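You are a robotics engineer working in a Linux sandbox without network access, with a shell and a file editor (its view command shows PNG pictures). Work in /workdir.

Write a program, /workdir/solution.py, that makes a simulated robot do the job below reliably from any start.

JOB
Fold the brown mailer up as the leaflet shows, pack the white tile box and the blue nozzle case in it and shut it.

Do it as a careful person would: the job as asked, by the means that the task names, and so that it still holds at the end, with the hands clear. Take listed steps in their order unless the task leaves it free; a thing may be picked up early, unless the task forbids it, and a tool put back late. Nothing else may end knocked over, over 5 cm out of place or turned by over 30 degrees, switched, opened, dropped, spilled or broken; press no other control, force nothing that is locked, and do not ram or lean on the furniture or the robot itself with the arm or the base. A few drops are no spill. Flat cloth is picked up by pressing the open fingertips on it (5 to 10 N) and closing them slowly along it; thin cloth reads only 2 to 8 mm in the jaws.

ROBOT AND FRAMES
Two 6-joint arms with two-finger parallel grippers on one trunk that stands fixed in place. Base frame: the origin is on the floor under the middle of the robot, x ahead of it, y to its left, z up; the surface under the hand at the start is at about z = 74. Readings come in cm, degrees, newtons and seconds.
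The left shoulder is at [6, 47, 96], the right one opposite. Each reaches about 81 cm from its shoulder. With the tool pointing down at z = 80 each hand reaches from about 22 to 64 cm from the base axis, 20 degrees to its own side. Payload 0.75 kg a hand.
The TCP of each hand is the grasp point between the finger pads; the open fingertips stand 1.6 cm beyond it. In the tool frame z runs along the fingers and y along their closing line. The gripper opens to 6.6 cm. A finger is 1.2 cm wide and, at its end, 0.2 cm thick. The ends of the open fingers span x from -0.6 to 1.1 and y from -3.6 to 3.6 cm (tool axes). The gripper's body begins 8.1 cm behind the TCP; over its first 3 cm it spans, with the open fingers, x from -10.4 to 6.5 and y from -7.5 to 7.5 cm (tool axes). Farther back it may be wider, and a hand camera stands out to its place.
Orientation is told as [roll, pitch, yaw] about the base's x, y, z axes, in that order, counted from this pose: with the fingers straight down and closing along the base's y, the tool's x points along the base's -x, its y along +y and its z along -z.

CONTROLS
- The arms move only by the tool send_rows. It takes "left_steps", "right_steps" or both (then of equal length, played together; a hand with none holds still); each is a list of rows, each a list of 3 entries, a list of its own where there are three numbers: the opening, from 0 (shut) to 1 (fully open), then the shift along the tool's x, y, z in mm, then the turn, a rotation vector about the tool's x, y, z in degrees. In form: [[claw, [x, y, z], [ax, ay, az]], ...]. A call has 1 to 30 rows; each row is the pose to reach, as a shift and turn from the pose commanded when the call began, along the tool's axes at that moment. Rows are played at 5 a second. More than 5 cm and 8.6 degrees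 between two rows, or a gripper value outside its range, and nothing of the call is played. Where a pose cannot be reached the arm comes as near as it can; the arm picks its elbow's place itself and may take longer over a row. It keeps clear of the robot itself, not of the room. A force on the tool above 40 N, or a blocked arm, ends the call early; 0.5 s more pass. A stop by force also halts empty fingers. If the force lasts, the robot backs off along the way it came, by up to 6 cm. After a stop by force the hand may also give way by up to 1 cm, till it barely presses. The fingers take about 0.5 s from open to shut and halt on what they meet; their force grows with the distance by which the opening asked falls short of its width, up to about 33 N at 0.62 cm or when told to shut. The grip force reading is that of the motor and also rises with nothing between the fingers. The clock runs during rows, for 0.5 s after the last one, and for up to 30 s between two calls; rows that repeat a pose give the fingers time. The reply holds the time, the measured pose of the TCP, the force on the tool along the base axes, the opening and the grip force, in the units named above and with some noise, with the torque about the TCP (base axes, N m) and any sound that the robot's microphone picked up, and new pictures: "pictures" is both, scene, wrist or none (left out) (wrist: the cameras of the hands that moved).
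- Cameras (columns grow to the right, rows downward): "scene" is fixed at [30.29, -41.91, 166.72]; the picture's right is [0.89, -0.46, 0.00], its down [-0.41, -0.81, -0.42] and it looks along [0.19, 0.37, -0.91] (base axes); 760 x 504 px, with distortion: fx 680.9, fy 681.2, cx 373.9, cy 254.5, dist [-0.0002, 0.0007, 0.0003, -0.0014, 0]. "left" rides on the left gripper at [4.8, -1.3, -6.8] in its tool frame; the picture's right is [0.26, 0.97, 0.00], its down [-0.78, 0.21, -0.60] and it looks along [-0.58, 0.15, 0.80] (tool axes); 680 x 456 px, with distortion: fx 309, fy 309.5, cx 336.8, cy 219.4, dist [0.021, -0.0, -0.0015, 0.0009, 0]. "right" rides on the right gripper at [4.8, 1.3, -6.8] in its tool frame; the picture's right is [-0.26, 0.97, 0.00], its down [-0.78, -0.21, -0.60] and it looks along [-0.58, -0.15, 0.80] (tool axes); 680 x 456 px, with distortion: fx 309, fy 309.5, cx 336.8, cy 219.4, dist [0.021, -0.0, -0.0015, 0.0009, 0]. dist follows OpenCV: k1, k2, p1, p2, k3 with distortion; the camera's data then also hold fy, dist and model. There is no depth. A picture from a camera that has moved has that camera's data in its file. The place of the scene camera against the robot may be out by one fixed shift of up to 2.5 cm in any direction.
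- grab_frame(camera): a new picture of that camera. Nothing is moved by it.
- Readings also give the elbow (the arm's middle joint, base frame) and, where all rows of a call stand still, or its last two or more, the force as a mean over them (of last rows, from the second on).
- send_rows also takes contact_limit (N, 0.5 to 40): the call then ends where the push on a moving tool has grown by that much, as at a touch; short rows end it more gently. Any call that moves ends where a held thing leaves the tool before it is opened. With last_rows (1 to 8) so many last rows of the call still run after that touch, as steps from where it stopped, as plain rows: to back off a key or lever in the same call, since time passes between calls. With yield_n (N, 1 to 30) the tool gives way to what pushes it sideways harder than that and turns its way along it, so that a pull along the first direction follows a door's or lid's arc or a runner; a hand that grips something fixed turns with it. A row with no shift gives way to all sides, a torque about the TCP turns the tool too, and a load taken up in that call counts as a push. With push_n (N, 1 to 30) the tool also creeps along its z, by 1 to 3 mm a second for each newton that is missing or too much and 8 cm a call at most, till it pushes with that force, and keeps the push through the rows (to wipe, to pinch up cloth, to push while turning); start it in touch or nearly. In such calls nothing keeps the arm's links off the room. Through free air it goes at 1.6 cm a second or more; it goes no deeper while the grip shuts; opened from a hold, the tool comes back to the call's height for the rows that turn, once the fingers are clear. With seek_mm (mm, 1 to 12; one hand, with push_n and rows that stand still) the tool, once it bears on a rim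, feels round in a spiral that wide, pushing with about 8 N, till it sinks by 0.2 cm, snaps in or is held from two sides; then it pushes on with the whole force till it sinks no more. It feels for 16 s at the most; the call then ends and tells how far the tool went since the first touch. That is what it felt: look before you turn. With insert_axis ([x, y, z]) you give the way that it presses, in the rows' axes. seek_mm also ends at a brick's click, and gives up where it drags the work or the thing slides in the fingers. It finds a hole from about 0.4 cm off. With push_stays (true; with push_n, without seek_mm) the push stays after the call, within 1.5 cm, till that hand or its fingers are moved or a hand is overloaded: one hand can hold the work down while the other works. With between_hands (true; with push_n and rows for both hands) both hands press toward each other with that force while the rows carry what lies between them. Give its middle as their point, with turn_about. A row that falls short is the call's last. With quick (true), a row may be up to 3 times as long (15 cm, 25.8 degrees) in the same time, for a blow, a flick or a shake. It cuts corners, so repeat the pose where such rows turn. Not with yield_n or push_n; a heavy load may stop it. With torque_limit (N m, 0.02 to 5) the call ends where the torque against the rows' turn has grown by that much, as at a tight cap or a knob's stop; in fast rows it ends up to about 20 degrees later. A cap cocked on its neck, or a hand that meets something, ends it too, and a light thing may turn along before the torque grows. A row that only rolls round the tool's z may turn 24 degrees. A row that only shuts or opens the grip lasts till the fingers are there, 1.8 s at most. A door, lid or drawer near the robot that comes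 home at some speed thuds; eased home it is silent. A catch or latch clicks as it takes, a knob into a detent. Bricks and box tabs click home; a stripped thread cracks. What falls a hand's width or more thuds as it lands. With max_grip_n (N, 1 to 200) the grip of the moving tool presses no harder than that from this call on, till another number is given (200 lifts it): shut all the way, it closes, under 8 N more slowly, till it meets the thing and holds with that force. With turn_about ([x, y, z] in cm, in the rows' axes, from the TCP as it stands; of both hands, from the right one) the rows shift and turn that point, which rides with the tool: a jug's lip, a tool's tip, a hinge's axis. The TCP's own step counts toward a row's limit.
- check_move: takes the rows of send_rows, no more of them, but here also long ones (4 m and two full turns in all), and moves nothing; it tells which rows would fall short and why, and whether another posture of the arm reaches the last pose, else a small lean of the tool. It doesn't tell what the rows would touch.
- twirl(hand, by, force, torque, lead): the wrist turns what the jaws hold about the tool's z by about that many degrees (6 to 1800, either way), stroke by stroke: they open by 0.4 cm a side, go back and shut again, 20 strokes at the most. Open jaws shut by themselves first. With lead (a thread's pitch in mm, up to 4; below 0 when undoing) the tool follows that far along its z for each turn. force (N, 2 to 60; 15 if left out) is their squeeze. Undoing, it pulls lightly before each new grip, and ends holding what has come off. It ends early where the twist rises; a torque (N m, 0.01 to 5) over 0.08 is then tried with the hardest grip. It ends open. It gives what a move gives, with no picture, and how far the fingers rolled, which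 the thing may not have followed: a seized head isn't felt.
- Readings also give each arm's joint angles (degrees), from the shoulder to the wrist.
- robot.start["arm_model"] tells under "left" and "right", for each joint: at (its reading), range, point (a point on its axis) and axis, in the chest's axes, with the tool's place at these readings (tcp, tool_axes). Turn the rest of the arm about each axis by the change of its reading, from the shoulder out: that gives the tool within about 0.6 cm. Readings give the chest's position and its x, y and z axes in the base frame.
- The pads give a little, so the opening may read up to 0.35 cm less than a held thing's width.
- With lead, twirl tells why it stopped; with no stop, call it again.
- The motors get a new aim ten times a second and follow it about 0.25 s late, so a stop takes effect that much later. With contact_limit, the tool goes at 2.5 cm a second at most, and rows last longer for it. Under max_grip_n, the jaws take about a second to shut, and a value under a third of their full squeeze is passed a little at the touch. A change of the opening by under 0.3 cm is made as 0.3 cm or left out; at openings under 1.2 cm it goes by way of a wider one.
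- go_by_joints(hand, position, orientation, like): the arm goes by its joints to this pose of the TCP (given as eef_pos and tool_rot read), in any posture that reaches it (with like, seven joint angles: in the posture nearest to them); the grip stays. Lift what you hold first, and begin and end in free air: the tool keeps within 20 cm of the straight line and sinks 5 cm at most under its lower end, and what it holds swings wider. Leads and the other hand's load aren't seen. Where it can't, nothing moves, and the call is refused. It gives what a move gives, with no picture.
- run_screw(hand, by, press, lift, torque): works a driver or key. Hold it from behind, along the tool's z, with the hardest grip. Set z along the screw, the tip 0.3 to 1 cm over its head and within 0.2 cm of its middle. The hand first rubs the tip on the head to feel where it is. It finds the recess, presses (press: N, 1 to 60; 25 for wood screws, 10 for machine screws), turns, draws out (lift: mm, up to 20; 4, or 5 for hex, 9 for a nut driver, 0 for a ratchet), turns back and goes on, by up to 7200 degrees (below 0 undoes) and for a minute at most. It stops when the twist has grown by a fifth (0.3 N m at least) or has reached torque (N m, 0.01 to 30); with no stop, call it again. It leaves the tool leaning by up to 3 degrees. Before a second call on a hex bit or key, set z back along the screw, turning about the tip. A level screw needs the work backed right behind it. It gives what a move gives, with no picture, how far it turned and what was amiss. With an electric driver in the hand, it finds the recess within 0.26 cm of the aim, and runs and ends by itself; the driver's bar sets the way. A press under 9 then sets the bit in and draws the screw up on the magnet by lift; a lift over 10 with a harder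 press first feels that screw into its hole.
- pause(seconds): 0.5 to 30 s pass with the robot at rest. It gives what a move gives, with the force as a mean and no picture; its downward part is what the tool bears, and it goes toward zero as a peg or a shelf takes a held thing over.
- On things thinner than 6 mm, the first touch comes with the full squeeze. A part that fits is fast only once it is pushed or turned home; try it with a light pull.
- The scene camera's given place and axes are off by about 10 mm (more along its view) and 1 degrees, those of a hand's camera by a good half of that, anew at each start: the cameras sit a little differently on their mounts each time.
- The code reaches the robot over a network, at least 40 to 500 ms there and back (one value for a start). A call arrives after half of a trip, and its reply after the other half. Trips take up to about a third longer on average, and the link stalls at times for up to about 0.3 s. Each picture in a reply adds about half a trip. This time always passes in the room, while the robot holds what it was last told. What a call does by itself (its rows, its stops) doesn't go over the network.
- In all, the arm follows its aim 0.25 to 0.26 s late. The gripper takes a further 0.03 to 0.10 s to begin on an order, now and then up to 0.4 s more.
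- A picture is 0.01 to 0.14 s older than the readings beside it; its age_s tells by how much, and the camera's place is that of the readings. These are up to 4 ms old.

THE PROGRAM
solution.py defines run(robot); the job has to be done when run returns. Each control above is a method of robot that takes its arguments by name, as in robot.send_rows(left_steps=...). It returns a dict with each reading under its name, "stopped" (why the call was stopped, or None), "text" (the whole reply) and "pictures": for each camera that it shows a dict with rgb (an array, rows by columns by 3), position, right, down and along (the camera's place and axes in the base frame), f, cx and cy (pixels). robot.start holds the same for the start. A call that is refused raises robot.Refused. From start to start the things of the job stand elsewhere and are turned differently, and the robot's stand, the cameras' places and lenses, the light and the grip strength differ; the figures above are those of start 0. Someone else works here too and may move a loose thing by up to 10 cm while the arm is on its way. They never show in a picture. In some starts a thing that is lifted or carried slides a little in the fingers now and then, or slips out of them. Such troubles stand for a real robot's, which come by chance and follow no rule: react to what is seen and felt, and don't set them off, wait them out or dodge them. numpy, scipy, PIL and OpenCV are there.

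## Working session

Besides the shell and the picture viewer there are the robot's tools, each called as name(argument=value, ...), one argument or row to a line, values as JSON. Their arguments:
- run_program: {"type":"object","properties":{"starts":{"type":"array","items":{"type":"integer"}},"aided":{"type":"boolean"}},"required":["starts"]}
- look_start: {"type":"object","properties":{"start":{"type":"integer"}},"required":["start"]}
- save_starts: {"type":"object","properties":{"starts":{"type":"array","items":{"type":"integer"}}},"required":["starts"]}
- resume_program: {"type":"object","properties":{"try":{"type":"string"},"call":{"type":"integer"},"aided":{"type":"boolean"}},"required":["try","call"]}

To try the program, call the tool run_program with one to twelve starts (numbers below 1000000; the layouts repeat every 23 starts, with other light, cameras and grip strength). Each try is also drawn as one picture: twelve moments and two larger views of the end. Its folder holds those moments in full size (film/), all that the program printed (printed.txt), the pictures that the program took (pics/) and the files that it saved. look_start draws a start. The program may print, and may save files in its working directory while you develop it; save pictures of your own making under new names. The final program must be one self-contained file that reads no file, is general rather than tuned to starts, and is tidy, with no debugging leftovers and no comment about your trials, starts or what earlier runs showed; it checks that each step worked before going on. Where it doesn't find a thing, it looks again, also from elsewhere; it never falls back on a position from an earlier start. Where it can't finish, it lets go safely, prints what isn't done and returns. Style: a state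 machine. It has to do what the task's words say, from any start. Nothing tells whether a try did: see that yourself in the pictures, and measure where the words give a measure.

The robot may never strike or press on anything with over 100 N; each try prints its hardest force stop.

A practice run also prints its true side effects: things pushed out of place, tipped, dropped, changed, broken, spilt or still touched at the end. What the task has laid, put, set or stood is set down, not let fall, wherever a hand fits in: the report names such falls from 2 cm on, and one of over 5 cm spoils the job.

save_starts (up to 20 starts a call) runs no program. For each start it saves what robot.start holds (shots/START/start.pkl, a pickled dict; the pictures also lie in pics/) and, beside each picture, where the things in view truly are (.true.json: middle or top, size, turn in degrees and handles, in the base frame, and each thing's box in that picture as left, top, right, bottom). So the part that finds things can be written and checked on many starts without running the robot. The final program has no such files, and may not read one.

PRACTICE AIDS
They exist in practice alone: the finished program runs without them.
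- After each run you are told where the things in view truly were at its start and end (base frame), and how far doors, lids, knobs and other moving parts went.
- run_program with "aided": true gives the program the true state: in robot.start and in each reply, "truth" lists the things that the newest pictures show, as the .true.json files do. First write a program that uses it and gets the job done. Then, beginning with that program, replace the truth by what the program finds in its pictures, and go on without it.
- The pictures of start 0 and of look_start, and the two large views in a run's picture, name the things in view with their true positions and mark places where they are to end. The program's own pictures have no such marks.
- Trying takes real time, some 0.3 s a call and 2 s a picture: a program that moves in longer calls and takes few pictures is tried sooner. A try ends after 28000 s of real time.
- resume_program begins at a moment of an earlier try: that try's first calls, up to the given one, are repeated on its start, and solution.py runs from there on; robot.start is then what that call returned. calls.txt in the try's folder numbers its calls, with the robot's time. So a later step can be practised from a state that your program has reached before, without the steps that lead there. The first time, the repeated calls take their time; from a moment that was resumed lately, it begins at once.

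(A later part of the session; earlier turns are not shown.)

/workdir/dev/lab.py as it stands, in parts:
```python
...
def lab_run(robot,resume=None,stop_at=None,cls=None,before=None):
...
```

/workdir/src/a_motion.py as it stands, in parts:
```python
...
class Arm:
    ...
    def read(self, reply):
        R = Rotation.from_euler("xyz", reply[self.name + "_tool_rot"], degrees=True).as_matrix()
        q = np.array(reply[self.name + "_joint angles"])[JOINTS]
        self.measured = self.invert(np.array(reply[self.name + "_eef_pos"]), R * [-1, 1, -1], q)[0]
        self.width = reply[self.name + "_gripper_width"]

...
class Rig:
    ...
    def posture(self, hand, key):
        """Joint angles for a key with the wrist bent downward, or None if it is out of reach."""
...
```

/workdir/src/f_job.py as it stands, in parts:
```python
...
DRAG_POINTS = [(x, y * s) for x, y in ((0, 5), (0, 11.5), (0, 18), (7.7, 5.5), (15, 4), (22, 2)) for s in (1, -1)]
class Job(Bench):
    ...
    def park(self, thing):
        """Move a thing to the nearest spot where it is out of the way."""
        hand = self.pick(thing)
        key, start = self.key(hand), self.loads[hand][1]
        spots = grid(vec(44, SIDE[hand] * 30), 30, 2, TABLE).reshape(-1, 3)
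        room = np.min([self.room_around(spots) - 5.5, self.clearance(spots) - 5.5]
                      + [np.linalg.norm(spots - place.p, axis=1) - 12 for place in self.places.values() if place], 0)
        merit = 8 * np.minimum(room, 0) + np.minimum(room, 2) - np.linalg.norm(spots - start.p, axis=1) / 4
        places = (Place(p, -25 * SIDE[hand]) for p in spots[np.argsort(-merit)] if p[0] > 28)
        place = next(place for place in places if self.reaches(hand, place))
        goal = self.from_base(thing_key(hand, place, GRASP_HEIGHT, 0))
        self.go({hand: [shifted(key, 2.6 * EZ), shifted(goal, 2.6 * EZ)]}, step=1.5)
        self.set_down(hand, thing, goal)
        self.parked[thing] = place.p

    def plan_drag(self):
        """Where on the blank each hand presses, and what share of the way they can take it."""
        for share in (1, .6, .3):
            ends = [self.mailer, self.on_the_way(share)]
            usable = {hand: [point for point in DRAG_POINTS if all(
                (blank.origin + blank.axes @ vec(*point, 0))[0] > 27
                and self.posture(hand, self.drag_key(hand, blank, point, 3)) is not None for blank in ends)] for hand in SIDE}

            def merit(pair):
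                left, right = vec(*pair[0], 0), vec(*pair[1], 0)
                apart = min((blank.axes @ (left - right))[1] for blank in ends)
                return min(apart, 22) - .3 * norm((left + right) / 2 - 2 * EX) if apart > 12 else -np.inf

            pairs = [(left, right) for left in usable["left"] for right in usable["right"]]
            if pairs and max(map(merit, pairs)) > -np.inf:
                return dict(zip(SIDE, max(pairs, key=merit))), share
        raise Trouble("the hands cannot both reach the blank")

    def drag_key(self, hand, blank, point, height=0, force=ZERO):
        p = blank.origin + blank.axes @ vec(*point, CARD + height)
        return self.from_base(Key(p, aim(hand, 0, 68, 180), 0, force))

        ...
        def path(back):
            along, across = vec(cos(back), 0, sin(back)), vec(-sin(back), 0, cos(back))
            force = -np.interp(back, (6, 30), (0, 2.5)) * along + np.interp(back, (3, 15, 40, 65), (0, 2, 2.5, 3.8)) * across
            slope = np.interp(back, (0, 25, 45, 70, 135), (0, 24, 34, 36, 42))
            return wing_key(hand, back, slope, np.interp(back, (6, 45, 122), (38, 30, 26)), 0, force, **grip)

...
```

```bash
cd /workdir; python3 - <<'EOF'
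p='src/f_job.py'; s=open(p).read()
def rep(a,b,cnt=1):
    global s
    assert s.count(a)>=1,a
    s=s.replace(a,b)
rep("if p[0] > 28)","if 28 < p[0] < 57)")
a=s.index('            usable = {hand'); b=s.index('            def merit(pair)')
s=s[:a]+'''            usable = {hand: [point for point in DRAG_POINTS if all(self.can_drag(hand, blank, point) for blank in ends)]
                      for hand in SIDE}

'''+s[b:]
rep('''    def drag_key(self''','''    def can_drag(self, hand, blank, point):
        p = blank.origin + blank.axes @ vec(*point, 0)
        return p[0] > 27 and self.posture(hand, self.drag_key(hand, blank, point, -2)) is not None

    def drag_key(self''')
open(p,'w').write(s)
EOF
(python3 dev/dry.py CALIBRATE 22 21 0 4 5 > /tmp/o1 2>&1) & python3 dev/dry.py CALIBRATE 15 18 20 2 9 > /tmp/o2 2>&1; wait; cat /tmp/o1 /tmp/o2 | cut -c1-170
cat > solution.py <<'EOF'
import sys; sys.path.insert(0,'/workdir/dev')
from lab import *
def run(robot): lab_run(robot)
EOF
cat > dev/sum.sh <<'EOF'
#!/bin/bash
# compact summary of runs: sum.sh [run number]
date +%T; n=${1:-$(ls /workdir/runs | tail -1 | cut -c1-3)}
for d in /workdir/runs/${n}*; do echo "### $(basename $d)"; grep -v '^ #' $d/out.txt | cut -c1-${2:-200}; grep -A14 Traceback $d/printed.txt; done; true
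EOF
chmod +x dev/sum.sh
```

```text
--- layout 22 blank [ 39.4 -22.4] 0 [array([45.7,  8.4]), array([ 51.8, -39.1])]
   park tile box [45.7  8.4] -> [52. 32.] left
   end CALIBRATE t=96 workplace [35.3  0. ] 0
--- layout 21 blank [ 38.8 -25.5] 15 [array([54.4, 12.9]), array([ 50.3, -38.6])]
   park tile box [54.4 12.9] -> [54. 32.] left
   park nozzle case [ 50.3 -38.6] -> [ 56. -42.] right
   end CALIBRATE t=121 workplace [35.3  0. ] 0
--- layout 0 blank [ 39.3 -17.6] -7 [array([43.8, 12. ]), array([ 60.2, -37. ])]
   park tile box [43.8 12. ] -> [56. 32.] left
   end CALIBRATE t=93 workplace [35.3  0. ] 0
--- layout 4 blank [ 38.1 -17. ] -8 [array([50.1, 10.6]), array([ 51.2, -37.5])]
   park tile box [50.1 10.6] -> [52. 32.] left
   end CALIBRATE t=93 workplace [35.3  0. ] 0
--- layout 5 blank [30.4 24. ] -3 [array([49.8, 41.1]), array([ 42.5, -11.7])]
   park nozzle case [ 42.5 -11.7] -> [ 50. -34.] right
   end CALIBRATE t=100 workplace [35.3 -2. ] 0
--- layout 15 blank [30.4 -5.7] -60 [array([59.2,  9.2]), array([ 31.2, -30. ])]
   pulled tile box [59.2  9.2 74. ] -> [51.99 14.32 74.  ]
   park tile box [51.99 14.32] -> [56. 28.] left
   park nozzle case [ 31.2 -30. ] -> [ 30. -48.] right
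   end CALIBRATE t=139 workplace [35.3 -3. ] 0
--- layout 18 blank [ 36.2 -18.1] 31 [array([44.5,  7.9]), array([ 50. , -40.5])]
   park tile box [44.5  7.9] -> [56. 32.] left
   end CALIBRATE t=96 workplace [35.3  0. ] 0
--- layout 20 blank [25.  -0.1] 31 [array([46. , 22.1]), array([ 36.6, -27.8])]
   park tile box [46.  22.1] -> [56. 46.] left
   park nozzle case [ 36.6 -27.8] -> [ 30. -28.] right
   end CALIBRATE t=120 workplace [35.3  0. ] 0
--- layout 2 blank [ 35.6 -19.1] 11 [array([44.7, 13.2]), array([ 57.6, -42.1])]
   park tile box [44.7 13.2] -> [52. 30.] left
   end CALIBRATE t=92 workplace [35.3 -3. ] 0
--- layout 9 blank [ 41.  -14.8] -16 [array([44.5, 15.1]), array([ 48.6, -41.2])]
   park tile box [44.5 15.1] -> [50. 28.] left
   end CALIBRATE t=92 workplace [35.3  0. ] 0
```

run_program(
  starts=[11,0],
  aided=true,
)

```text
start 11: the program ran to its end; ended at 981 s after 502 calls; force stops 2, the hardest at 49 N; side effects: none; picture: runs/050_start11/film.png
truly, at the start (base frame, cm): brown mailer middle [32.0, 5.1, 74.1], turned -94.0 degrees; white tile box middle [40.5, 28.8, 74.8], turned -66.0 degrees; brown mailer inside top [32.4, 5.1, 74.3], turned -94.0 degrees; blue nozzle case middle [42.2, -24.0, 74.9], turned -121.0 degrees; brown mailer right inner wall middle [30.8, -13.0, 74.1], turned to -0.0 degrees (shut 90.0, open 0.0); brown mailer right wall top middle [31.0, -9.7, 74.1], turned to -0.0 degrees (shut 90.0, open 0.0); brown mailer left inner wall middle [33.2, 23.1, 74.1], turned to -0.0 degrees (shut 90.0, open 0.0); brown mailer right outer wall middle [31.2, -6.3, 74.1], turned to -0.0 degrees (shut 90.0, open 0.0); brown mailer right back ear middle [38.9, -5.4, 74.1], turned to 0.0 degrees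 (shut 90.0, open 0.0); brown mailer left wall top middle [33.0, 19.8, 74.1], turned to -0.0 degrees (shut 90.0, open 0.0); brown mailer left back ear middle [40.2, 14.6, 74.1], turned to 0.0 degrees (shut 90.0, open 0.0); brown mailer left outer wall middle [32.8, 16.5, 74.1], turned to -0.0 degrees (shut 90.0, open 0.0); brown mailer right front ear middle [23.8, -4.4, 74.1], turned to -0.0 degrees (shut 90.0, open 0.0); brown mailer left lid wing middle [47.8, 13.5, 74.1], turned to 0.0 degrees (shut 90.0, open 0.0); brown mailer right lid wing middle [46.5, -5.3, 74.1], turned to 0.0 degrees (shut 90.0, open 0.0); brown mailer back wall middle [39.7, 4.6, 74.1], turned to -0.0 degrees (shut 90.0, open 0.0)
truly, at the end (base frame, cm): brown mailer middle [34.8, 4.0, 74.2], turned -94.0 degrees; white tile box middle [51.8, 33.9, 74.8], turned -25.0 degrees; brown mailer inside top [35.2, 4.0, 74.3], turned -94.0 degrees; blue nozzle case middle [52.2, -34.0, 74.9], turned -155.0 degrees; brown mailer left wall top middle [35.4, 12.0, 80.3], turned to 81.3 degrees (shut 90.0, open 0.0); brown mailer left lid wing middle [42.9, 12.8, 83.8], turned to 17.0 degrees (shut 90.0, open 0.0); brown mailer left outer wall middle [35.4, 12.3, 77.2], turned to 89.6 degrees (shut 90.0, open 0.0); brown mailer left inner wall middle [35.4, 11.6, 77.4], turned to 97.9 degrees (shut 90.0, open 0.0); brown mailer left back ear middle [38.0, 11.8, 77.1], turned to 89.4 degrees (shut 90.0, open 0.0); brown mailer right inner wall middle [33.7, -13.5, 76.0], turned to -0.4 degrees (shut 90.0, open 0.0); brown mailer right lid wing middle [42.0, -5.9, 83.4], turned to 0.9 degrees (shut 90.0, open 0.0); brown mailer right wall top middle [33.9, -10.7, 74.3], turned to 31.4 degrees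 (shut 90.0, open 0.0); brown mailer front wall middle [30.2, 4.3, 77.2], turned to 90.7 degrees (shut 90.0, open 0.0); brown mailer lid middle [42.7, 3.5, 83.4], turned to -45.1 degrees (shut 90.0, open 0.0); brown mailer tuck flap middle [47.8, 3.1, 88.4], turned to 0.6 degrees (shut 90.0, open 0.0); brown mailer right front ear middle [31.1, -5.1, 77.0], turned to 49.0 degrees (shut 90.0, open 0.0)
truly, parts that move: brown mailer right inner wall turns from 90 (shut) to 0 (open) degrees: -0 at the start, -0.9 to 13.3 on the way, -0.4 at the end; brown mailer right wall top turns from 90 (shut) to 0 (open) degrees: -0 at the start, -0 to 53.5 on the way, 31.4 at the end; brown mailer left inner wall turns from 90 (shut) to 0 (open) degrees: -0 at the start, -0 to 121.2 on the way, 97.9 at the end; brown mailer right outer wall turns from 90 (shut) to 0 (open) degrees: -0 at the start, -0 to 9.3 on the way, 0.2 at the end; brown mailer right back ear turns from 90 (shut) to 0 (open) degrees: 0 at the start, -1.3 to 114.6 on the way, 45.6 at the end; brown mailer left wall top turns from 90 (shut) to 0 (open) degrees: -0 at the start, -0 to 90.4 on the way, 81.3 at the end; brown mailer left back ear turns from 90 (shut) to 0 (open) degrees: 0 at the start, -1.3 to 120 on the way, 89.4 at the end; brown mailer left outer wall turns from 90 (shut) to 0 (open) degrees: -0 at the start, -0 to 90.4 on the way, 89.6 at the end

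start 0: the program ran to its end; ended at 862 s after 469 calls; force stops 2, the hardest at 50 N; side effects: none; picture: runs/050_start0/film.png
truly, at the start (base frame, cm): brown mailer middle [39.3, -17.6, 74.1], turned -97.0 degrees; white tile box middle [43.8, 12.0, 74.8], turned -64.0 degrees; brown mailer inside top [39.7, -17.6, 74.3], turned -97.0 degrees; blue nozzle case middle [60.2, -37.0, 74.9], turned -65.0 degrees; brown mailer right inner wall middle [37.2, -35.6, 74.1], turned to -0.0 degrees (shut 90.0, open 0.0); brown mailer right wall top middle [37.6, -32.3, 74.1], turned to -0.0 degrees (shut 90.0, open 0.0); brown mailer right outer wall middle [38.0, -28.9, 74.1], turned to -0.0 degrees (shut 90.0, open 0.0); brown mailer right front ear middle [30.6, -26.7, 74.1], turned to -0.0 degrees (shut 90.0, open 0.0); brown mailer right back ear middle [45.6, -28.4, 74.1], turned to 0.0 degrees (shut 90.0, open 0.0); brown mailer right lid wing middle [53.3, -28.7, 74.1], turned to 0.0 degrees (shut 90.0, open 0.0); brown mailer left front ear middle [32.9, -6.8, 74.1], turned to -0.0 degrees (shut 90.0, open 0.0); brown mailer front wall middle [31.6, -16.7, 74.1], turned to 0.0 degrees (shut 90.0, open 0.0); brown mailer back wall middle [46.9, -18.5, 74.1], turned to -0.0 degrees (shut 90.0, open 0.0); brown mailer left inner wall middle [41.3, 0.4, 74.1], turned to -0.0 degrees (shut 90.0, open 0.0); brown mailer left wall top middle [40.9, -2.9, 74.1], turned to -0.0 degrees (shut 90.0, open 0.0); brown mailer left outer wall middle [40.5, -6.3, 74.1], turned to -0.0 degrees (shut 90.0, open 0.0)
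truly, at the end (base frame, cm): brown mailer middle [35.6, 1.4, 74.2], turned -92.0 degrees; white tile box middle [45.4, 16.1, 74.8], turned -60.0 degrees; brown mailer inside top [36.0, 1.4, 74.3], turned -92.0 degrees; blue nozzle case middle [60.2, -37.0, 74.9], turned -65.0 degrees; brown mailer right inner wall middle [35.0, -16.1, 76.2], turned to -0.5 degrees (shut 90.0, open 0.0); brown mailer left lid wing middle [43.4, 10.4, 83.8], turned to 16.6 degrees (shut 90.0, open 0.0); brown mailer left wall top middle [35.8, 9.4, 80.3], turned to 79.5 degrees (shut 90.0, open 0.0); brown mailer left front ear middle [33.2, 9.5, 77.1], turned to 89.4 degrees (shut 90.0, open 0.0); brown mailer left outer wall middle [35.8, 9.7, 77.2], turned to 89.6 degrees (shut 90.0, open 0.0); brown mailer left inner wall middle [35.8, 9.0, 77.4], turned to 99.7 degrees (shut 90.0, open 0.0); brown mailer right lid wing middle [43.3, -8.3, 83.4], turned to 1.0 degrees (shut 90.0, open 0.0); brown mailer right wall top middle [35.1, -13.3, 74.4], turned to 34.3 degrees (shut 90.0, open 0.0); brown mailer left back ear middle [38.5, 9.3, 77.1], turned to 89.4 degrees (shut 90.0, open 0.0); brown mailer right front ear middle [32.6, -7.1, 77.1], turned to 74.6 degrees (shut 90.0, open 0.0); brown mailer right outer wall middle [35.2, -10.0, 74.2], turned to -0.0 degrees (shut 90.0, open 0.0); brown mailer right back ear middle [38.3, -7.7, 77.1], turned to 59.6 degrees (shut 90.0, open 0.0)
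truly, parts that move: brown mailer right inner wall turns from 90 (shut) to 0 (open) degrees: -0 at the start, -0.9 to 13.3 on the way, -0.5 at the end; brown mailer right wall top turns from 90 (shut) to 0 (open) degrees: -0 at the start, -0 to 49.4 on the way, 34.3 at the end; brown mailer right outer wall turns from 90 (shut) to 0 (open) degrees: -0 at the start, -0 to 10.2 on the way, -0 at the end; brown mailer right front ear turns from 90 (shut) to 0 (open) degrees: -0 at the start, -0 to 152.1 on the way, 74.6 at the end; brown mailer right back ear turns from 90 (shut) to 0 (open) degrees: 0 at the start, -1.4 to 120.6 on the way, 59.6 at the end; brown mailer right lid wing turns from 90 (shut) to 0 (open) degrees: 0 at the start, 0 to 1.3 on the way, 1 at the end; brown mailer left front ear turns from 90 (shut) to 0 (open) degrees: -0 at the start, -0 to 162.6 on the way, 89.4 at the end; brown mailer front wall turns from 90 (shut) to 0 (open) degrees: 0 at the start, 0 to 133.1 on the way, 89.7 at the end
```

```bash
cd /workdir; grep -v '^ #' runs/050_start11/out.txt | cut -c1-210 | head -120
```

```text
== SURVEY #0 0s 
   calibrated 13 rms [0.1 0.4 0.1 0.2 0.2 0.5 0.2 0.3 0.4 0.2 0.1 0.6 0.3] err[-0.2  0.1] -0
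     left [ 0.88  0.23 -0.1  -3.55  0.2   1.87 -0.67  0.47  0.31  0.41 -0.1  -0.18 -0.12 -0.29 -0.22  0.11 -0.13 -0.19]
     right [-0.24 -0.18  0.05  0.13  1.71  1.84  0.66 -0.43 -0.75  0.08  0.3   0.21  0.22  0.17  0.13  0.01  0.32 -0.05]
     scene [-0.65  0.8  -1.17  0.15  0.46 -0.66]
FIND #33 p16-16 tile box [40.4  28.82 74.  ] 114 err[-0.1   0.02] -0
FIND #33 p16-16 nozzle case [ 41.88 -23.91  74.  ] 59 err[-0.32  0.09] -0
   workplace [35.3  0.  74. ]
== CLEAR #33 61s 
SPOT #36 p17-18 pick:253<park:164 tile box [40.43 28.75 74.  ] 113 err[-0.07 -0.05] -1
SPOT #38 p19-19 pick:253<park:164 tile box [40.26 28.79 74.  ] 114 err[-0.24 -0.01] -0
SPOT #43 p20-20 pick:253<park:164 tile box [40.18 28.84 74.  ] 114 err[-0.32  0.04] -0
SPOT #47 p21-21 set_down:287<park:174 tile box [52.17 34.   76.56] 155 err[-0.23  0.1 ] -1
SPOT #57 p22-23 set_down:298<park:174 tile box [51.7  33.9  74.08] 155 err[-0.1 -0. ] 0
FIND #59 p24-24 tile box [51.73 33.94 74.  ] 155 err[-0.07  0.04] 0
FIND #59 p24-24 nozzle case [ 41.88 -23.91  74.  ] 58 err[-0.32  0.09] -1
SPOT #61 p25-25 pick:253<park:164 nozzle case [ 41.86 -23.96  74.  ] 59 err[-0.34  0.04] -0
SPOT #63 p26-26 pick:253<park:164 nozzle case [ 41.85 -23.95  74.  ] 58 err[-0.35  0.05] -1
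SPOT #66 p27-27 pick:253<park:164 nozzle case [ 41.88 -23.94  74.  ] 58 err[-0.32  0.06] -1
SPOT #70 p28-28 set_down:287<park:174 nozzle case [ 52.03 -33.79  76.56] 24 err[-0.37  0.01] -1
SPOT #79 p29-29 set_down:298<park:174 nozzle case [ 51.77 -33.99  74.08] 25 err[-0.43  0.01] -0
FIND #81 p30-30 tile box [51.72 33.93 74.  ] 155 err[-0.08  0.03] 0
FIND #81 p30-30 nozzle case [ 51.79 -33.9   74.  ] 24 err[-0.41  0.1 ] -1
== CENTRE #81 134s 
LOOK #82 p31 centre:204  err[-0.2  0.1] -0 mis[0]  (0.1s)
LOOK #84 p32 centre:210  err[-0.2  0.1] 0 mis[0]  (0.1s)
LOOK #88 p33 centre:204  err[-0.3  0. ] 0 mis[1]  (0.1s)
== CALIBRATE #88 150s 
   calibrated 30 rms [0.4 0.3 0.3 0.3 0.3 0.6 0.3 0.3 0.4 0.3 0.1 0.6 0.3 0.3 0.4 0.7 0.4 0.2 0.3 0.2 0.3 0.3 0.4 0.4 0.5 0.4 0.4 0.5 0.4 0.3] err[-0.3 -0.1] 0
     left [ 1.01  0.48 -0.32 -3.58  0.15  2.04 -0.69  0.49  0.4   0.46 -0.07 -0.19 -0.13 -0.18 -0.08  0.08 -0.15 -0.22]
     right [-0.21 -0.02 -0.17  0.09  1.77  1.86  0.66 -0.44 -0.79  0.04  0.3   0.22  0.21  0.02  0.12  0.02  0.34 -0.04]
     scene [-0.56  1.07 -0.97 -0.07  0.53 -0.66]
== FRONT #113 186s 
LOOK #115 p51 raise_front:242  err[-0.3 -0.1] 0 mis[0]  (0.1s)
LOOK #122 p52 raise_front:252 r err[-0.3  0. ] -0 mis[0, 0] F=8/9 (0.3s)
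  !! 124 ['stopped in row 20 (left hand): the force on the tool passed its limit at 40 N (the readings are from after the stop); the commanded pose is now the measured one']
TROUBLE a move was cut short (stopped in row 20 (left hand): the force on the tool passed its limit at 40 N (the readings are from after the stop); the commanded pose is now the measured one) at ['<lambda>:55',
Could not fold the front wall up: a move was cut short (stopped in row 20 (left hand): the force on the tool passed its limit at 40 N (the readings are from after the stop); the commanded pose is now the measur
LOOK #132 p54 inspect:124<let_go:98 lr err[-0.3  0. ] 0 mis[0, 1, 1] F=11 (0.5s)
== FRONT #132 231s F=11?
LOOK #134 p57 raise_front:242  err[-0.3  0.1] 0 mis[0] F=9/11 (0.1s)
== BACK #143 263s F=88
LOOK #151 p58 raise_back:324  err[-0.2 -0. ] -0 tilt3 mis[0] F=65/68 B=6/2 L=1/1 lW=7/3 (0.1s)
LOOK #170 p59 inspect:124<raise_back:351 lr err[-0.2 -0. ] 0 mis[0, 50, 17] F=68 B=62 L=-43 lW=18/17 (1.3s)
== RIGHT_EARS #170 315s lW=17 B=62? F=68? L=-44?
LOOK #172 p62 take_wall:166<fold_ears:375  err[-0.2 -0. ] 0 mis[0] F=68/68 B=62/62 L=-41 lW=18/17 (0.1s)
LOOK #186 p63 inspect:124<fold_ears:381 r err[-0.2 -0. ] 0 mis[0, 24] F=89/89 B=54/54 L=-44/-44 lW=18/17 rFE=75/77 rBE=59/58 (1.2s)
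== LEFT_EARS #186 352s rBE=58 rFE=77 lW=17 B=54 F=89 L=-44
LOOK #188 p65 take_wall:166<fold_ears:375  err[-0.2 -0.1] 0 mis[0] F=89/89 B=55/54 L=-42 lW=18 rFE=75/77 rBE=59/58 (0.1s)
LOOK #204 p66 inspect:124<fold_ears:381 l err[-0.3  0. ] -1 mis[0, 61] F=90/90 B=54/54 L=-44/-44 lFE=85/82 lBE=63/61 lW=18/17 rFE=75/77 rBE=59/58 (1.5s)
== LEFT_SIDE #204 395s rBE=58 lBE=61 rFE=77 lW=17 B=54 lFE=82 F=90 L=-44
  !! 222 ['heard: click']
LOOK #227 p68 inspect:124<fold_side:441 l err[-0.2 -0.1] -1 mis[0, 61] F=90/90 B=55/54 L=-44 lFE=85/89 lBE=85/89 lW=18 lO=90/90 lP=82/80 lI=95/99 rFE=75/77 rBE=60/58 (1.5s)
== SQUARE #233 454s rBE=58 rFE=77 lW=17 B=54 F=90 L=-44?
LOOK #249 p70 inspect:124<square_back:494 l err[-0.2  0. ] -0 tilt1 mis[0, 0] F=90/90 B=76/76 L=-39 lW=16/17 lP=90/78! lI=90/102! rFE=77/77 rBE=61/58 (0.5s)
TROUBLE it has sprung back at ['<lambda>:60', 'square_back:495', 'require:25']
Could not set the back wall upright: it has sprung back.
LOOK #257 p72 inspect:124<let_go:98 lr err[-0.2 -0.1] 0 mis[0, 9, 33] F=91 B=88 L=-42/-41 lW=16/17 lP=90/77! lI=90 rFE=88/75! rBE=59/58 (2.3s)
== SQUARE #257 496s lI=102? rBE=58 lP=77 rFE=75 lW=17 B=88? F=90? L=-41
LOOK #259 p75 take_wall:166<square_back:476  err[-0.3 -0. ] 0 mis[0] F=91/90 B=88/88 L=-42/-41 lW=15/17 lP=90/77! lI=90 rFE=88/75! rBE=59/58 (0.1s)
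LOOK #265 p76 take_wall:177<square_back:476  err[-0.2  0. ] 0 mis[0] F=90/90 B=89/88 L=-43/-42 lW=15/17 lP=90 lI=90/102! rFE=88/26! rBE=59/58 (0.1s)
== RIGHT_SIDE #265 515s lI=102 rBE=58 lP=77? rFE=26 lW=17 B=88 F=90 L=-42
LOOK #267 p77 take_wall:166<fold_side:419  err[-0.2 -0. ] -1 mis[0] F=90/90 B=89/88 L=-43 lW=15/17 lP=90/77! lI=90/102! rFE=88/26! rBE=59/58 (0.1s)
  !! 276 ['stopped in row 3 (right hand): the force on the tool passed its limit at 49 N (the readings are from after the stop); the commanded pose is now the measured one']
TROUBLE a move was cut short (stopped in row 3 (right hand): the force on the tool passed its limit at 49 N (the readings are from after the stop); the commanded pose is now the measured one) at ['<lambda>:61',
Could not fold and lock the right side wall: a move was cut short (stopped in row 3 (right hand): the force on the tool passed its limit at 49 N (the readings are from after the stop); the commanded pose is now
LOOK #284 p78 inspect:124<let_go:98 lr err[-0.2  0. ] -0 mis[0, 2, 66] F=90 B=89 L=-44/-43 lW=17/17 lP=90/77! lI=90/102! rFE=70/48! rBE=63/58 (2.2s)
== RIGHT_SIDE #284 552s lI=102 rBE=58 lP=77 rFE=48 lW=17 B=88? F=90? L=-43
LOOK #286 p81 take_wall:166<fold_side:419  err[-0.3 -0. ] -0 mis[0] F=90/90 B=88/88 L=-44/-43 lW=16/17 lP=90/77! lI=90/102! rFE=70/48! rBE=62/58 (0.1s)
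LOOK #328 p82 inspect:124<fold_side:441 r err[-0.2 -0. ] 0 mis[0, 38] F=90/89 B=88/88 L=-43/-43 lW=16/17 lP=90/77! lI=90/102! rFE=71/48! rBE=62/57 rO=1 rP=22 rI=10 (1.9s)
TROUBLE its tab has not caught at ['<lambda>:61', 'fold_side:442', 'require:25']
Could not fold and lock the right side wall: its tab has not caught.
LOOK #336 p84 inspect:124<let_go:98 lr err[-0.2 -0. ] 0 mis[0, 0, 33] F=90 B=88/88 L=-44/-44 lW=17/17 lP=90/78! lI=90/101! rFE=71 rBE=58/57 rO=-1 rP=24 rI=9/-1! (3.9s)
== RIGHT_SIDE #336 653s rP=31? lI=101 rBE=57 lP=78 rFE=48? lW=17 B=88 F=89? L=-44
LOOK #338 p87 take_wall:166<fold_side:419  err[-0.3 -0. ] 0 mis[0] F=89/89 B=88/88 L=-44/-44 lW=15/17 lP=90/78! lI=90/101! rFE=71/48! rBE=59/57 rO=-1 rP=24 rI=8 (0.1s)
LOOK #344 p88 take_wall:177<fold_side:419  err[-0.2 -0.1] -0 mis[0] F=90/90 B=88/88 L=-44/-44 lW=15/17 lP=90/79! lI=90/100! rFE=71/48! rBE=59/57 rO=-1 rP=24 rI=8 (0.1s)
LOOK #383 p89 inspect:124<fold_side:441 r err[-0.2 -0.1] -0 mis[0, 33] F=91/91 B=88/89 L=-43/-44 lW=17/17 lP=90/79! lI=90/100! rFE=73/48! rBE=58/51! rO=2/0 rP=21 rI=10 (2.4s)
TROUBLE its tab has not caught at ['<lambda>:61', 'fold_side:442', 'require:25']
Could not fold and lock the right side wall: its tab has not caught.
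LOOK #391 p91 inspect:124<let_go:98 lr err[-0.2 -0. ] -0 mis[0, 2, 38] F=91 B=89/89 L=-44/-44 lW=16/17 lP=90/80! lI=90/100! rFE=61/48! rBE=52/51 rO=-0 rP=25 rI=7/-0! (4.0s)
== RIGHT_SIDE #391 760s rP=31? lI=100 rBE=51 lP=80 rFE=48 lW=17 B=89 F=91? L=-44
LOOK #393 p94 take_wall:166<fold_side:419  err[-0.2 -0.1] -0 mis[0] F=91/91 B=89/89 L=-45/-44 lW=16/17 lP=90/80! lI=90/100! rFE=61/48! rBE=52/51 rO=-1 rP=26 rI=7 (0.1s)
LOOK #399 p95 take_wall:177<fold_side:419  err[-0.2 -0. ] -0 mis[0] F=90/90 B=89/89 L=-45/-44 lW=15/17 lP=90/80! lI=90/99! rFE=61/49! rBE=53/51 rO=-1 rP=25 rI=7 (0.1s)
LOOK #438 p96 inspect:124<fold_side:441 r err[-0.2 -0.1] 0 mis[0, 35] F=91/90 B=90/90 L=-43/-44 lW=17/17 lP=90/80! lI=90/99! rFE=64/49! rBE=53/45! rO=1/0 rP=22 rI=11 (2.3s)
TROUBLE its tab has not caught at ['<lambda>:61', 'fold_side:442', 'require:25']
Could not fold and lock the right side wall: its tab has not caught.
LOOK #446 p98 inspect:124<let_go:98 lr err[-0.2  0. ] -0 mis[0, 3, 37] F=91 B=91/90 L=-45/-44 lW=17/17 lP=90/80! lI=90/99! rFE=64/49! rBE=52/45! rO=-0 rP=25 rI=8/-0! (4.0s)
== RIGHT_SIDE #446 867s rP=32? lI=99 rBE=45 lP=80 rFE=49 lW=17 B=90 F=90? L=-44
LOOK #448 p101 take_wall:166<fold_side:419  err[-0.2  0. ] -0 mis[0] F=91/90 B=90/90 L=-44/-44 lW=16/17 lP=90/80! lI=90/99! rFE=64/49! rBE=52/45! rO=0 rP=25 rI=7 (0.1s)
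LOOK #454 p102 take_wall:177<fold_side:419  err[-0.2 -0. ] 0 mis[0] F=90/91 B=90/90 L=-45/-45 lW=16/17 lP=90/81! lI=90/98! rFE=64/49! rBE=52/45! rO=-0 rP=25 rI=7 (0.1s)
LOOK #493 p103 inspect:124<fold_side:441 r err[-0.3 -0. ] -0 mis[0, 35] F=91/91 B=89/90 L=-44/-45 lW=17/17 lP=90/81! lI=90/98! rFE=66/49! rBE=52/46! rO=2/0 rP=21 rI=11 (1.8s)
TROUBLE its tab has not caught at ['<lambda>:61', 'fold_side:442', 'require:25']
Could not fold and lock the right side wall: its tab has not caught.
LOOK #501 p105 inspect:124<let_go:98 lr err[-0.1 -0. ] -0 mis[0, 1, 36] F=91 B=90/90 L=-46/-45 lW=17/17 lP=90/81! lI=90/98! rFE=65/49! rBE=45/46 rO=-1 rP=24 rI=10/-0! (3.1s)
Not done: fold and lock the right side wall; pack the tile box; pack the nozzle case; bend the lid's right wing; bend the lid's left wing; bend the tuck flap; shut the lid.
== END #502 980.4s RIGHT_SIDE tries {'FRONT': 2, 'SQUARE': 2, 'RIGHT_SIDE': 5} rP=31 lI=98 rBE=46? lP=81 rFE=49? lW=17 B=90? F=91 L=-45 cpu 56
```

```bash
cd /workdir; for d in runs/050*; do ls -l --time-style=+%T $d/ck* | awk '{print $6,$7}' | sort | sed 's/runs.050_//' | tr '\n' ' '; echo; ls -l --time-style=+%T $d/film.png $d/pics/0{01,50}*.png | awk '{print $6,$7}'; done; grep -v '^ #' runs/050_start0/out.txt | cut -c1-190 | head -64; nproc; uptime
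```

```text
15:32:40 start0/ck_0_SURVEY.pkl 15:34:08 start0/ck_29_CLEAR.pkl 15:34:51 start0/ck_46_CENTRE.pkl 15:34:51 start0/ck_46_CLEAR.pkl 15:36:16 start0/ck_59_CALIBRATE.pkl 15:37:43 start0/ck_84_FRONT.pkl 15:40:22 start0/ck_103_FRONT.pkl 15:46:04 start0/ck_134_BACK.pkl 15:49:43 start0/ck_164_RIGHT_EARS.pkl 15:52:17 start0/ck_180_LEFT_EARS.pkl 15:55:33 start0/ck_198_LEFT_SIDE.pkl 16:01:29 start0/ck_234_SQUARE.pkl 16:04:40 start0/ck_258_SQUARE.pkl 16:05:35 start0/ck_266_RIGHT_SIDE.pkl 16:08:18 start0/ck_285_RIGHT_SIDE.pkl 16:12:15 start0/ck_316_RIGHT_SIDE.pkl 16:19:23 start0/ck_368_RIGHT_SIDE.pkl 16:24:43 start0/ck_413_RIGHT_SIDE.pkl 16:31:30 start0/ck_469_RIGHT_SIDE.pkl 
00:00:00 runs/050_start0/film.png
15:32:40 start11/ck_0_SURVEY.pkl 15:34:22 start11/ck_33_CLEAR.pkl 15:36:57 start11/ck_81_CENTRE.pkl 15:37:56 start11/ck_88_CALIBRATE.pkl 15:39:59 start11/ck_113_FRONT.pkl 15:42:58 start11/ck_132_FRONT.pkl 15:45:19 start11/ck_143_BACK.pkl 15:49:06 start11/ck_170_RIGHT_EARS.pkl 15:51:54 start11/ck_186_LEFT_EARS.pkl 15:55:26 start11/ck_204_LEFT_SIDE.pkl 16:00:39 start11/ck_233_SQUARE.pkl 16:04:13 start11/ck_257_SQUARE.pkl 16:05:15 start11/ck_265_RIGHT_SIDE.pkl 16:08:07 start11/ck_284_RIGHT_SIDE.pkl 16:15:10 start11/ck_336_RIGHT_SIDE.pkl 16:22:22 start11/ck_391_RIGHT_SIDE.pkl 16:28:33 start11/ck_446_RIGHT_SIDE.pkl 16:35:31 start11/ck_502_RIGHT_SIDE.pkl 
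00:00:00 runs/050_start11/film.png
== SURVEY #0 0s 
   calibrated 11 rms [0.2 0.2 0.4 0.3 0.1 0.3 0.3 0.3 0.4 0.4 0.2] err[-0.5 -0.2] 0
     left [ 0.36 -0.03  0.06 -0.64 -0.28 -2.67  0.5  -0.44 -0.75  0.08 -0.53  0.24 -0.2   0.08  0.12  0.16  0.04 -0.08]
     right [-1.11  0.45 -0.26  2.81  3.5  -1.22  0.11 -0.31  0.31  0.39 -0.39 -0.06  0.42 -0.14  0.17  0.24 -0.04 -0.24]
     scene [-1.5   0.37  0.52  0.39 -0.12 -0.84]
FIND #29 p14-14 tile box [43.51 11.76 74.  ] 116 err[-0.29 -0.24] -0
FIND #29 p14-14 nozzle case [ 59.61 -37.22  74.  ] 115 err[-0.59 -0.22] -0
   workplace [35.3  0.  74. ]
== CLEAR #29 50s 
SPOT #32 p15-16 pick:253<park:164 tile box [43.51 11.76 74.  ] 116 err[-0.29 -0.24] -0
SPOT #34 p17-17 pick:253<park:164 tile box [43.46 11.78 74.  ] 116 err[-0.34 -0.22] -0
SPOT #39 p18-18 pick:253<park:164 tile box [43.43 11.81 74.  ] 116 err[-0.37 -0.19] -0
  !! 42 ['stopped in row 8 (left hand): the held thing left the tool; the commanded pose is now the measured one']
TROUBLE a move was cut short (stopped in row 8 (left hand): the held thing left the tool; the commanded pose is now the measured one) at ['make_room:158', 'park:173', 'go:280', 'play:304']
Could not make room for the folding: a move was cut short (stopped in row 8 (left hand): the held thing left the tool; the commanded pose is now the measured one).
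== CLEAR #46 76s 
== CENTRE #46 76s 
LOOK #47 p19 centre:204  err[-0.5 -0.2] 0 mis[1]  (0.2s)
LOOK #49 p20 centre:210  err[-0.5 -0.2] 0 mis[1]  (0.2s)
LOOK #53 p21 centre:204  err[-0.4 -0.1] -0 mis[0]  (0.1s)
LOOK #55 p22 centre:210  err[-0.4 -0.1] -0 mis[0]  (0.1s)
LOOK #59 p23 centre:204  err[-0.4 -0.1] -0 mis[0]  (0.1s)
== CALIBRATE #59 102s 
   calibrated 28 rms [0.2 0.2 0.4 0.4 0.2 0.5 0.4 0.4 0.4 0.4 0.3 0.3 0.4 0.3 0.3 0.2 0.3 0.3 0.3 0.3 0.5 0.4 0.6 0.8 0.5 0.2 0.2 0.4] err[-0.4 -0. ] -0
     left [ 0.4  -0.04  0.09 -0.67 -0.27 -2.55  0.55 -0.43 -0.82  0.12 -0.59  0.23 -0.19  0.12  0.03  0.17 -0.03 -0.09]
     right [-0.97  0.65 -0.39  2.8   3.55 -1.13  0.12 -0.31  0.26  0.36 -0.39 -0.05  0.43 -0.17  0.09  0.26 -0.24 -0.21]
     scene [-1.68  0.28  0.42  0.48 -0.25 -0.77]
== FRONT #84 133s 
LOOK #86 p41 raise_front:242  err[-0.4 -0. ] -0 mis[0]  (0.1s)
LOOK #93 p42 raise_front:252 r err[-0.4 -0.1] 0 mis[0, 0] F=-0/0 (0.2s)
  !! 95 ['stopped in row 10 (right hand): the force on the tool passed its limit at 40 N (the readings are from after the stop); the commanded pose is now the measured one']
TROUBLE a move was cut short (stopped in row 10 (right hand): the force on the tool passed its limit at 40 N (the readings are from after the stop); the commanded pose is now the measured on
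Could not fold the front wall up: a move was cut short (stopped in row 10 (right hand): the force on the tool passed its limit at 40 N (the readings are from after the stop); the commanded p
LOOK #103 p44 inspect:124<let_go:98 lr err[-0.4 -0. ] 0 mis[0, 1, 1] F=-0 (0.5s)
== FRONT #103 172s 
LOOK #105 p47 raise_front:242  err[-0.4 -0. ] 0 mis[0] F=0/0 (0.1s)
LOOK #112 p48 raise_front:252 r err[-0.4 -0. ] -1 mis[0, 0] F=-0/0 (0.2s)
LOOK #117 p50 raise_front:252 r err[-0.4 -0. ] -0 mis[0, 0] F=0/0 (0.3s)
LOOK #122 p52 raise_front:252 r err[-0.4  0. ] -0 mis[0, 0] F=1/2 (0.2s)
LOOK #127 p54 raise_front:252 r err[-0.4 -0. ] -0 mis[0, 0] F=6/7 (0.2s)
== BACK #134 243s F=88
LOOK #137 p56 take_wall:177<raise_back:313  err[-0.3 -0. ] -0 mis[0] F=89/88 (0.1s)
LOOK #145 p57 raise_back:324  err[-0.3  0.1] -0 tilt2 mis[0] F=67/68 B=4/2 L=0/1 lW=7/3 (0.1s)
LOOK #164 p58 inspect:124<raise_back:351 lr err[-0.4 -0.1] -0 mis[0, 1, 1] F=68 B=60 L=-44 lW=18/17 (0.5s)
== RIGHT_EARS #164 294s F=68? B=61? L=-44? lW=17
LOOK #166 p61 take_wall:166<fold_ears:375  err[-0.4 -0. ] -0 mis[0] F=67/68 B=60/61 L=-43 lW=19/17 (0.1s)
LOOK #180 p62 inspect:124<fold_ears:381 r err[-0.3  0. ] -0 mis[0, 0] F=89/90 B=52/52 L=-44 lW=17/17 rFE=71/78! rBE=55/61 (0.5s)
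== LEFT_EARS #180 329s rFE=78 rBE=61 F=90 B=52 L=-44? lW=17
LOOK #182 p64 take_wall:166<fold_ears:375  err[-0.3 -0. ] -0 mis[0] F=89/90 B=52/52 L=-44 lW=18 rFE=71/78! rBE=55/61 (0.1s)
LOOK #198 p65 inspect:124<fold_ears:381 l err[-0.3 -0. ] -1 mis[0, 0] F=91/90 B=52/52 L=-44/-44 lFE=73/84! lBE=61/60 lW=19/17 rFE=71/78! rBE=63/60 (0.5s)
== LEFT_SIDE #198 367s rFE=78 rBE=60 lFE=84 F=90 B=52 L=-44 lBE=60 lW=17
  !! 221 ['heard: click']
LOOK #227 p67 inspect:124<fold_side:441 l err[-0.3 -0. ] -0 mis[2, 0] F=91/90 B=54/53 L=-45 lFE=73/89! lBE=62/89! lW=19 lO=90/90 lP=85/82 lI=95/98 rFE=71/78! rBE=65/60 (0.2s)
== SQUARE #234 429s rFE=78 rBE=60 F=90 B=53 lP=84 L=-44? lW=17
LOOK #250 p69 inspect:124<square_back:494 l err[-0.2 -0.1] -1 mis[0, 65] F=97/90! B=77/88! L=-36 lW=21/17 lP=90/77! lI=90/102! rFE=71/78! rBE=65/60 (1.2s)
TROUBLE it has sprung back at ['<lambda>:60', 'square_back:495', 'require:25']
Could not set the back wall upright: it has sprung back.
LOOK #258 p71 inspect:124<let_go:98 lr err[-0.3 -0. ] 0 mis[0, 0, 15] F=91 B=88 L=-41/-40 lW=16/17 lP=90/77! lI=90 rFE=79/72! rBE=66/60 (2.2s)
== SQUARE #258 467s rFE=72 rBE=60 F=90? B=88? lI=102? lP=77 L=-40 lW=17
LOOK #260 p74 take_wall:166<square_back:476  err[-0.3 -0. ] 0 mis[0] F=91/90 B=88/88 L=-40/-40 lW=17/17 lP=90/77! lI=90 rFE=79/72! rBE=66/60 (0.1s)
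LOOK #266 p75 take_wall:177<square_back:476  err[-0.2 -0. ] -0 mis[0] F=91/91 B=88/88 L=-41 lW=18/17 lP=90/77! lI=90/102! rFE=79/35! rBE=66/60 (0.1s)
== RIGHT_SIDE #266 484s rFE=35 rBE=60 F=91 B=88 lI=102 lP=77 L=-40? lW=17
LOOK #268 p76 take_wall:166<fold_side:419  err[-0.3 -0.1] -0 mis[0] F=91/91 B=88/88 L=-41 lW=18/17 lP=90/77! lI=90/102! rFE=79/36! rBE=66/60 (0.1s)
  !! 277 ['stopped in row 3 (right hand): the force on the tool passed its limit at 50 N (the readings are from after the stop); the commanded pose is now the measured one']
2
 16:39:12 up 10:31,  0 users,  load average: 0.00, 0.01, 0.00ls: cannot access 'runs/050_start0/pics/001*.png': No such file or directory
ls: cannot access 'runs/050_start0/pics/050*.png': No such file or directory
ls: cannot access 'runs/050_start11/pics/001*.png': No such file or directory
ls: cannot access 'runs/050_start11/pics/050*.png': No such file or directory
```

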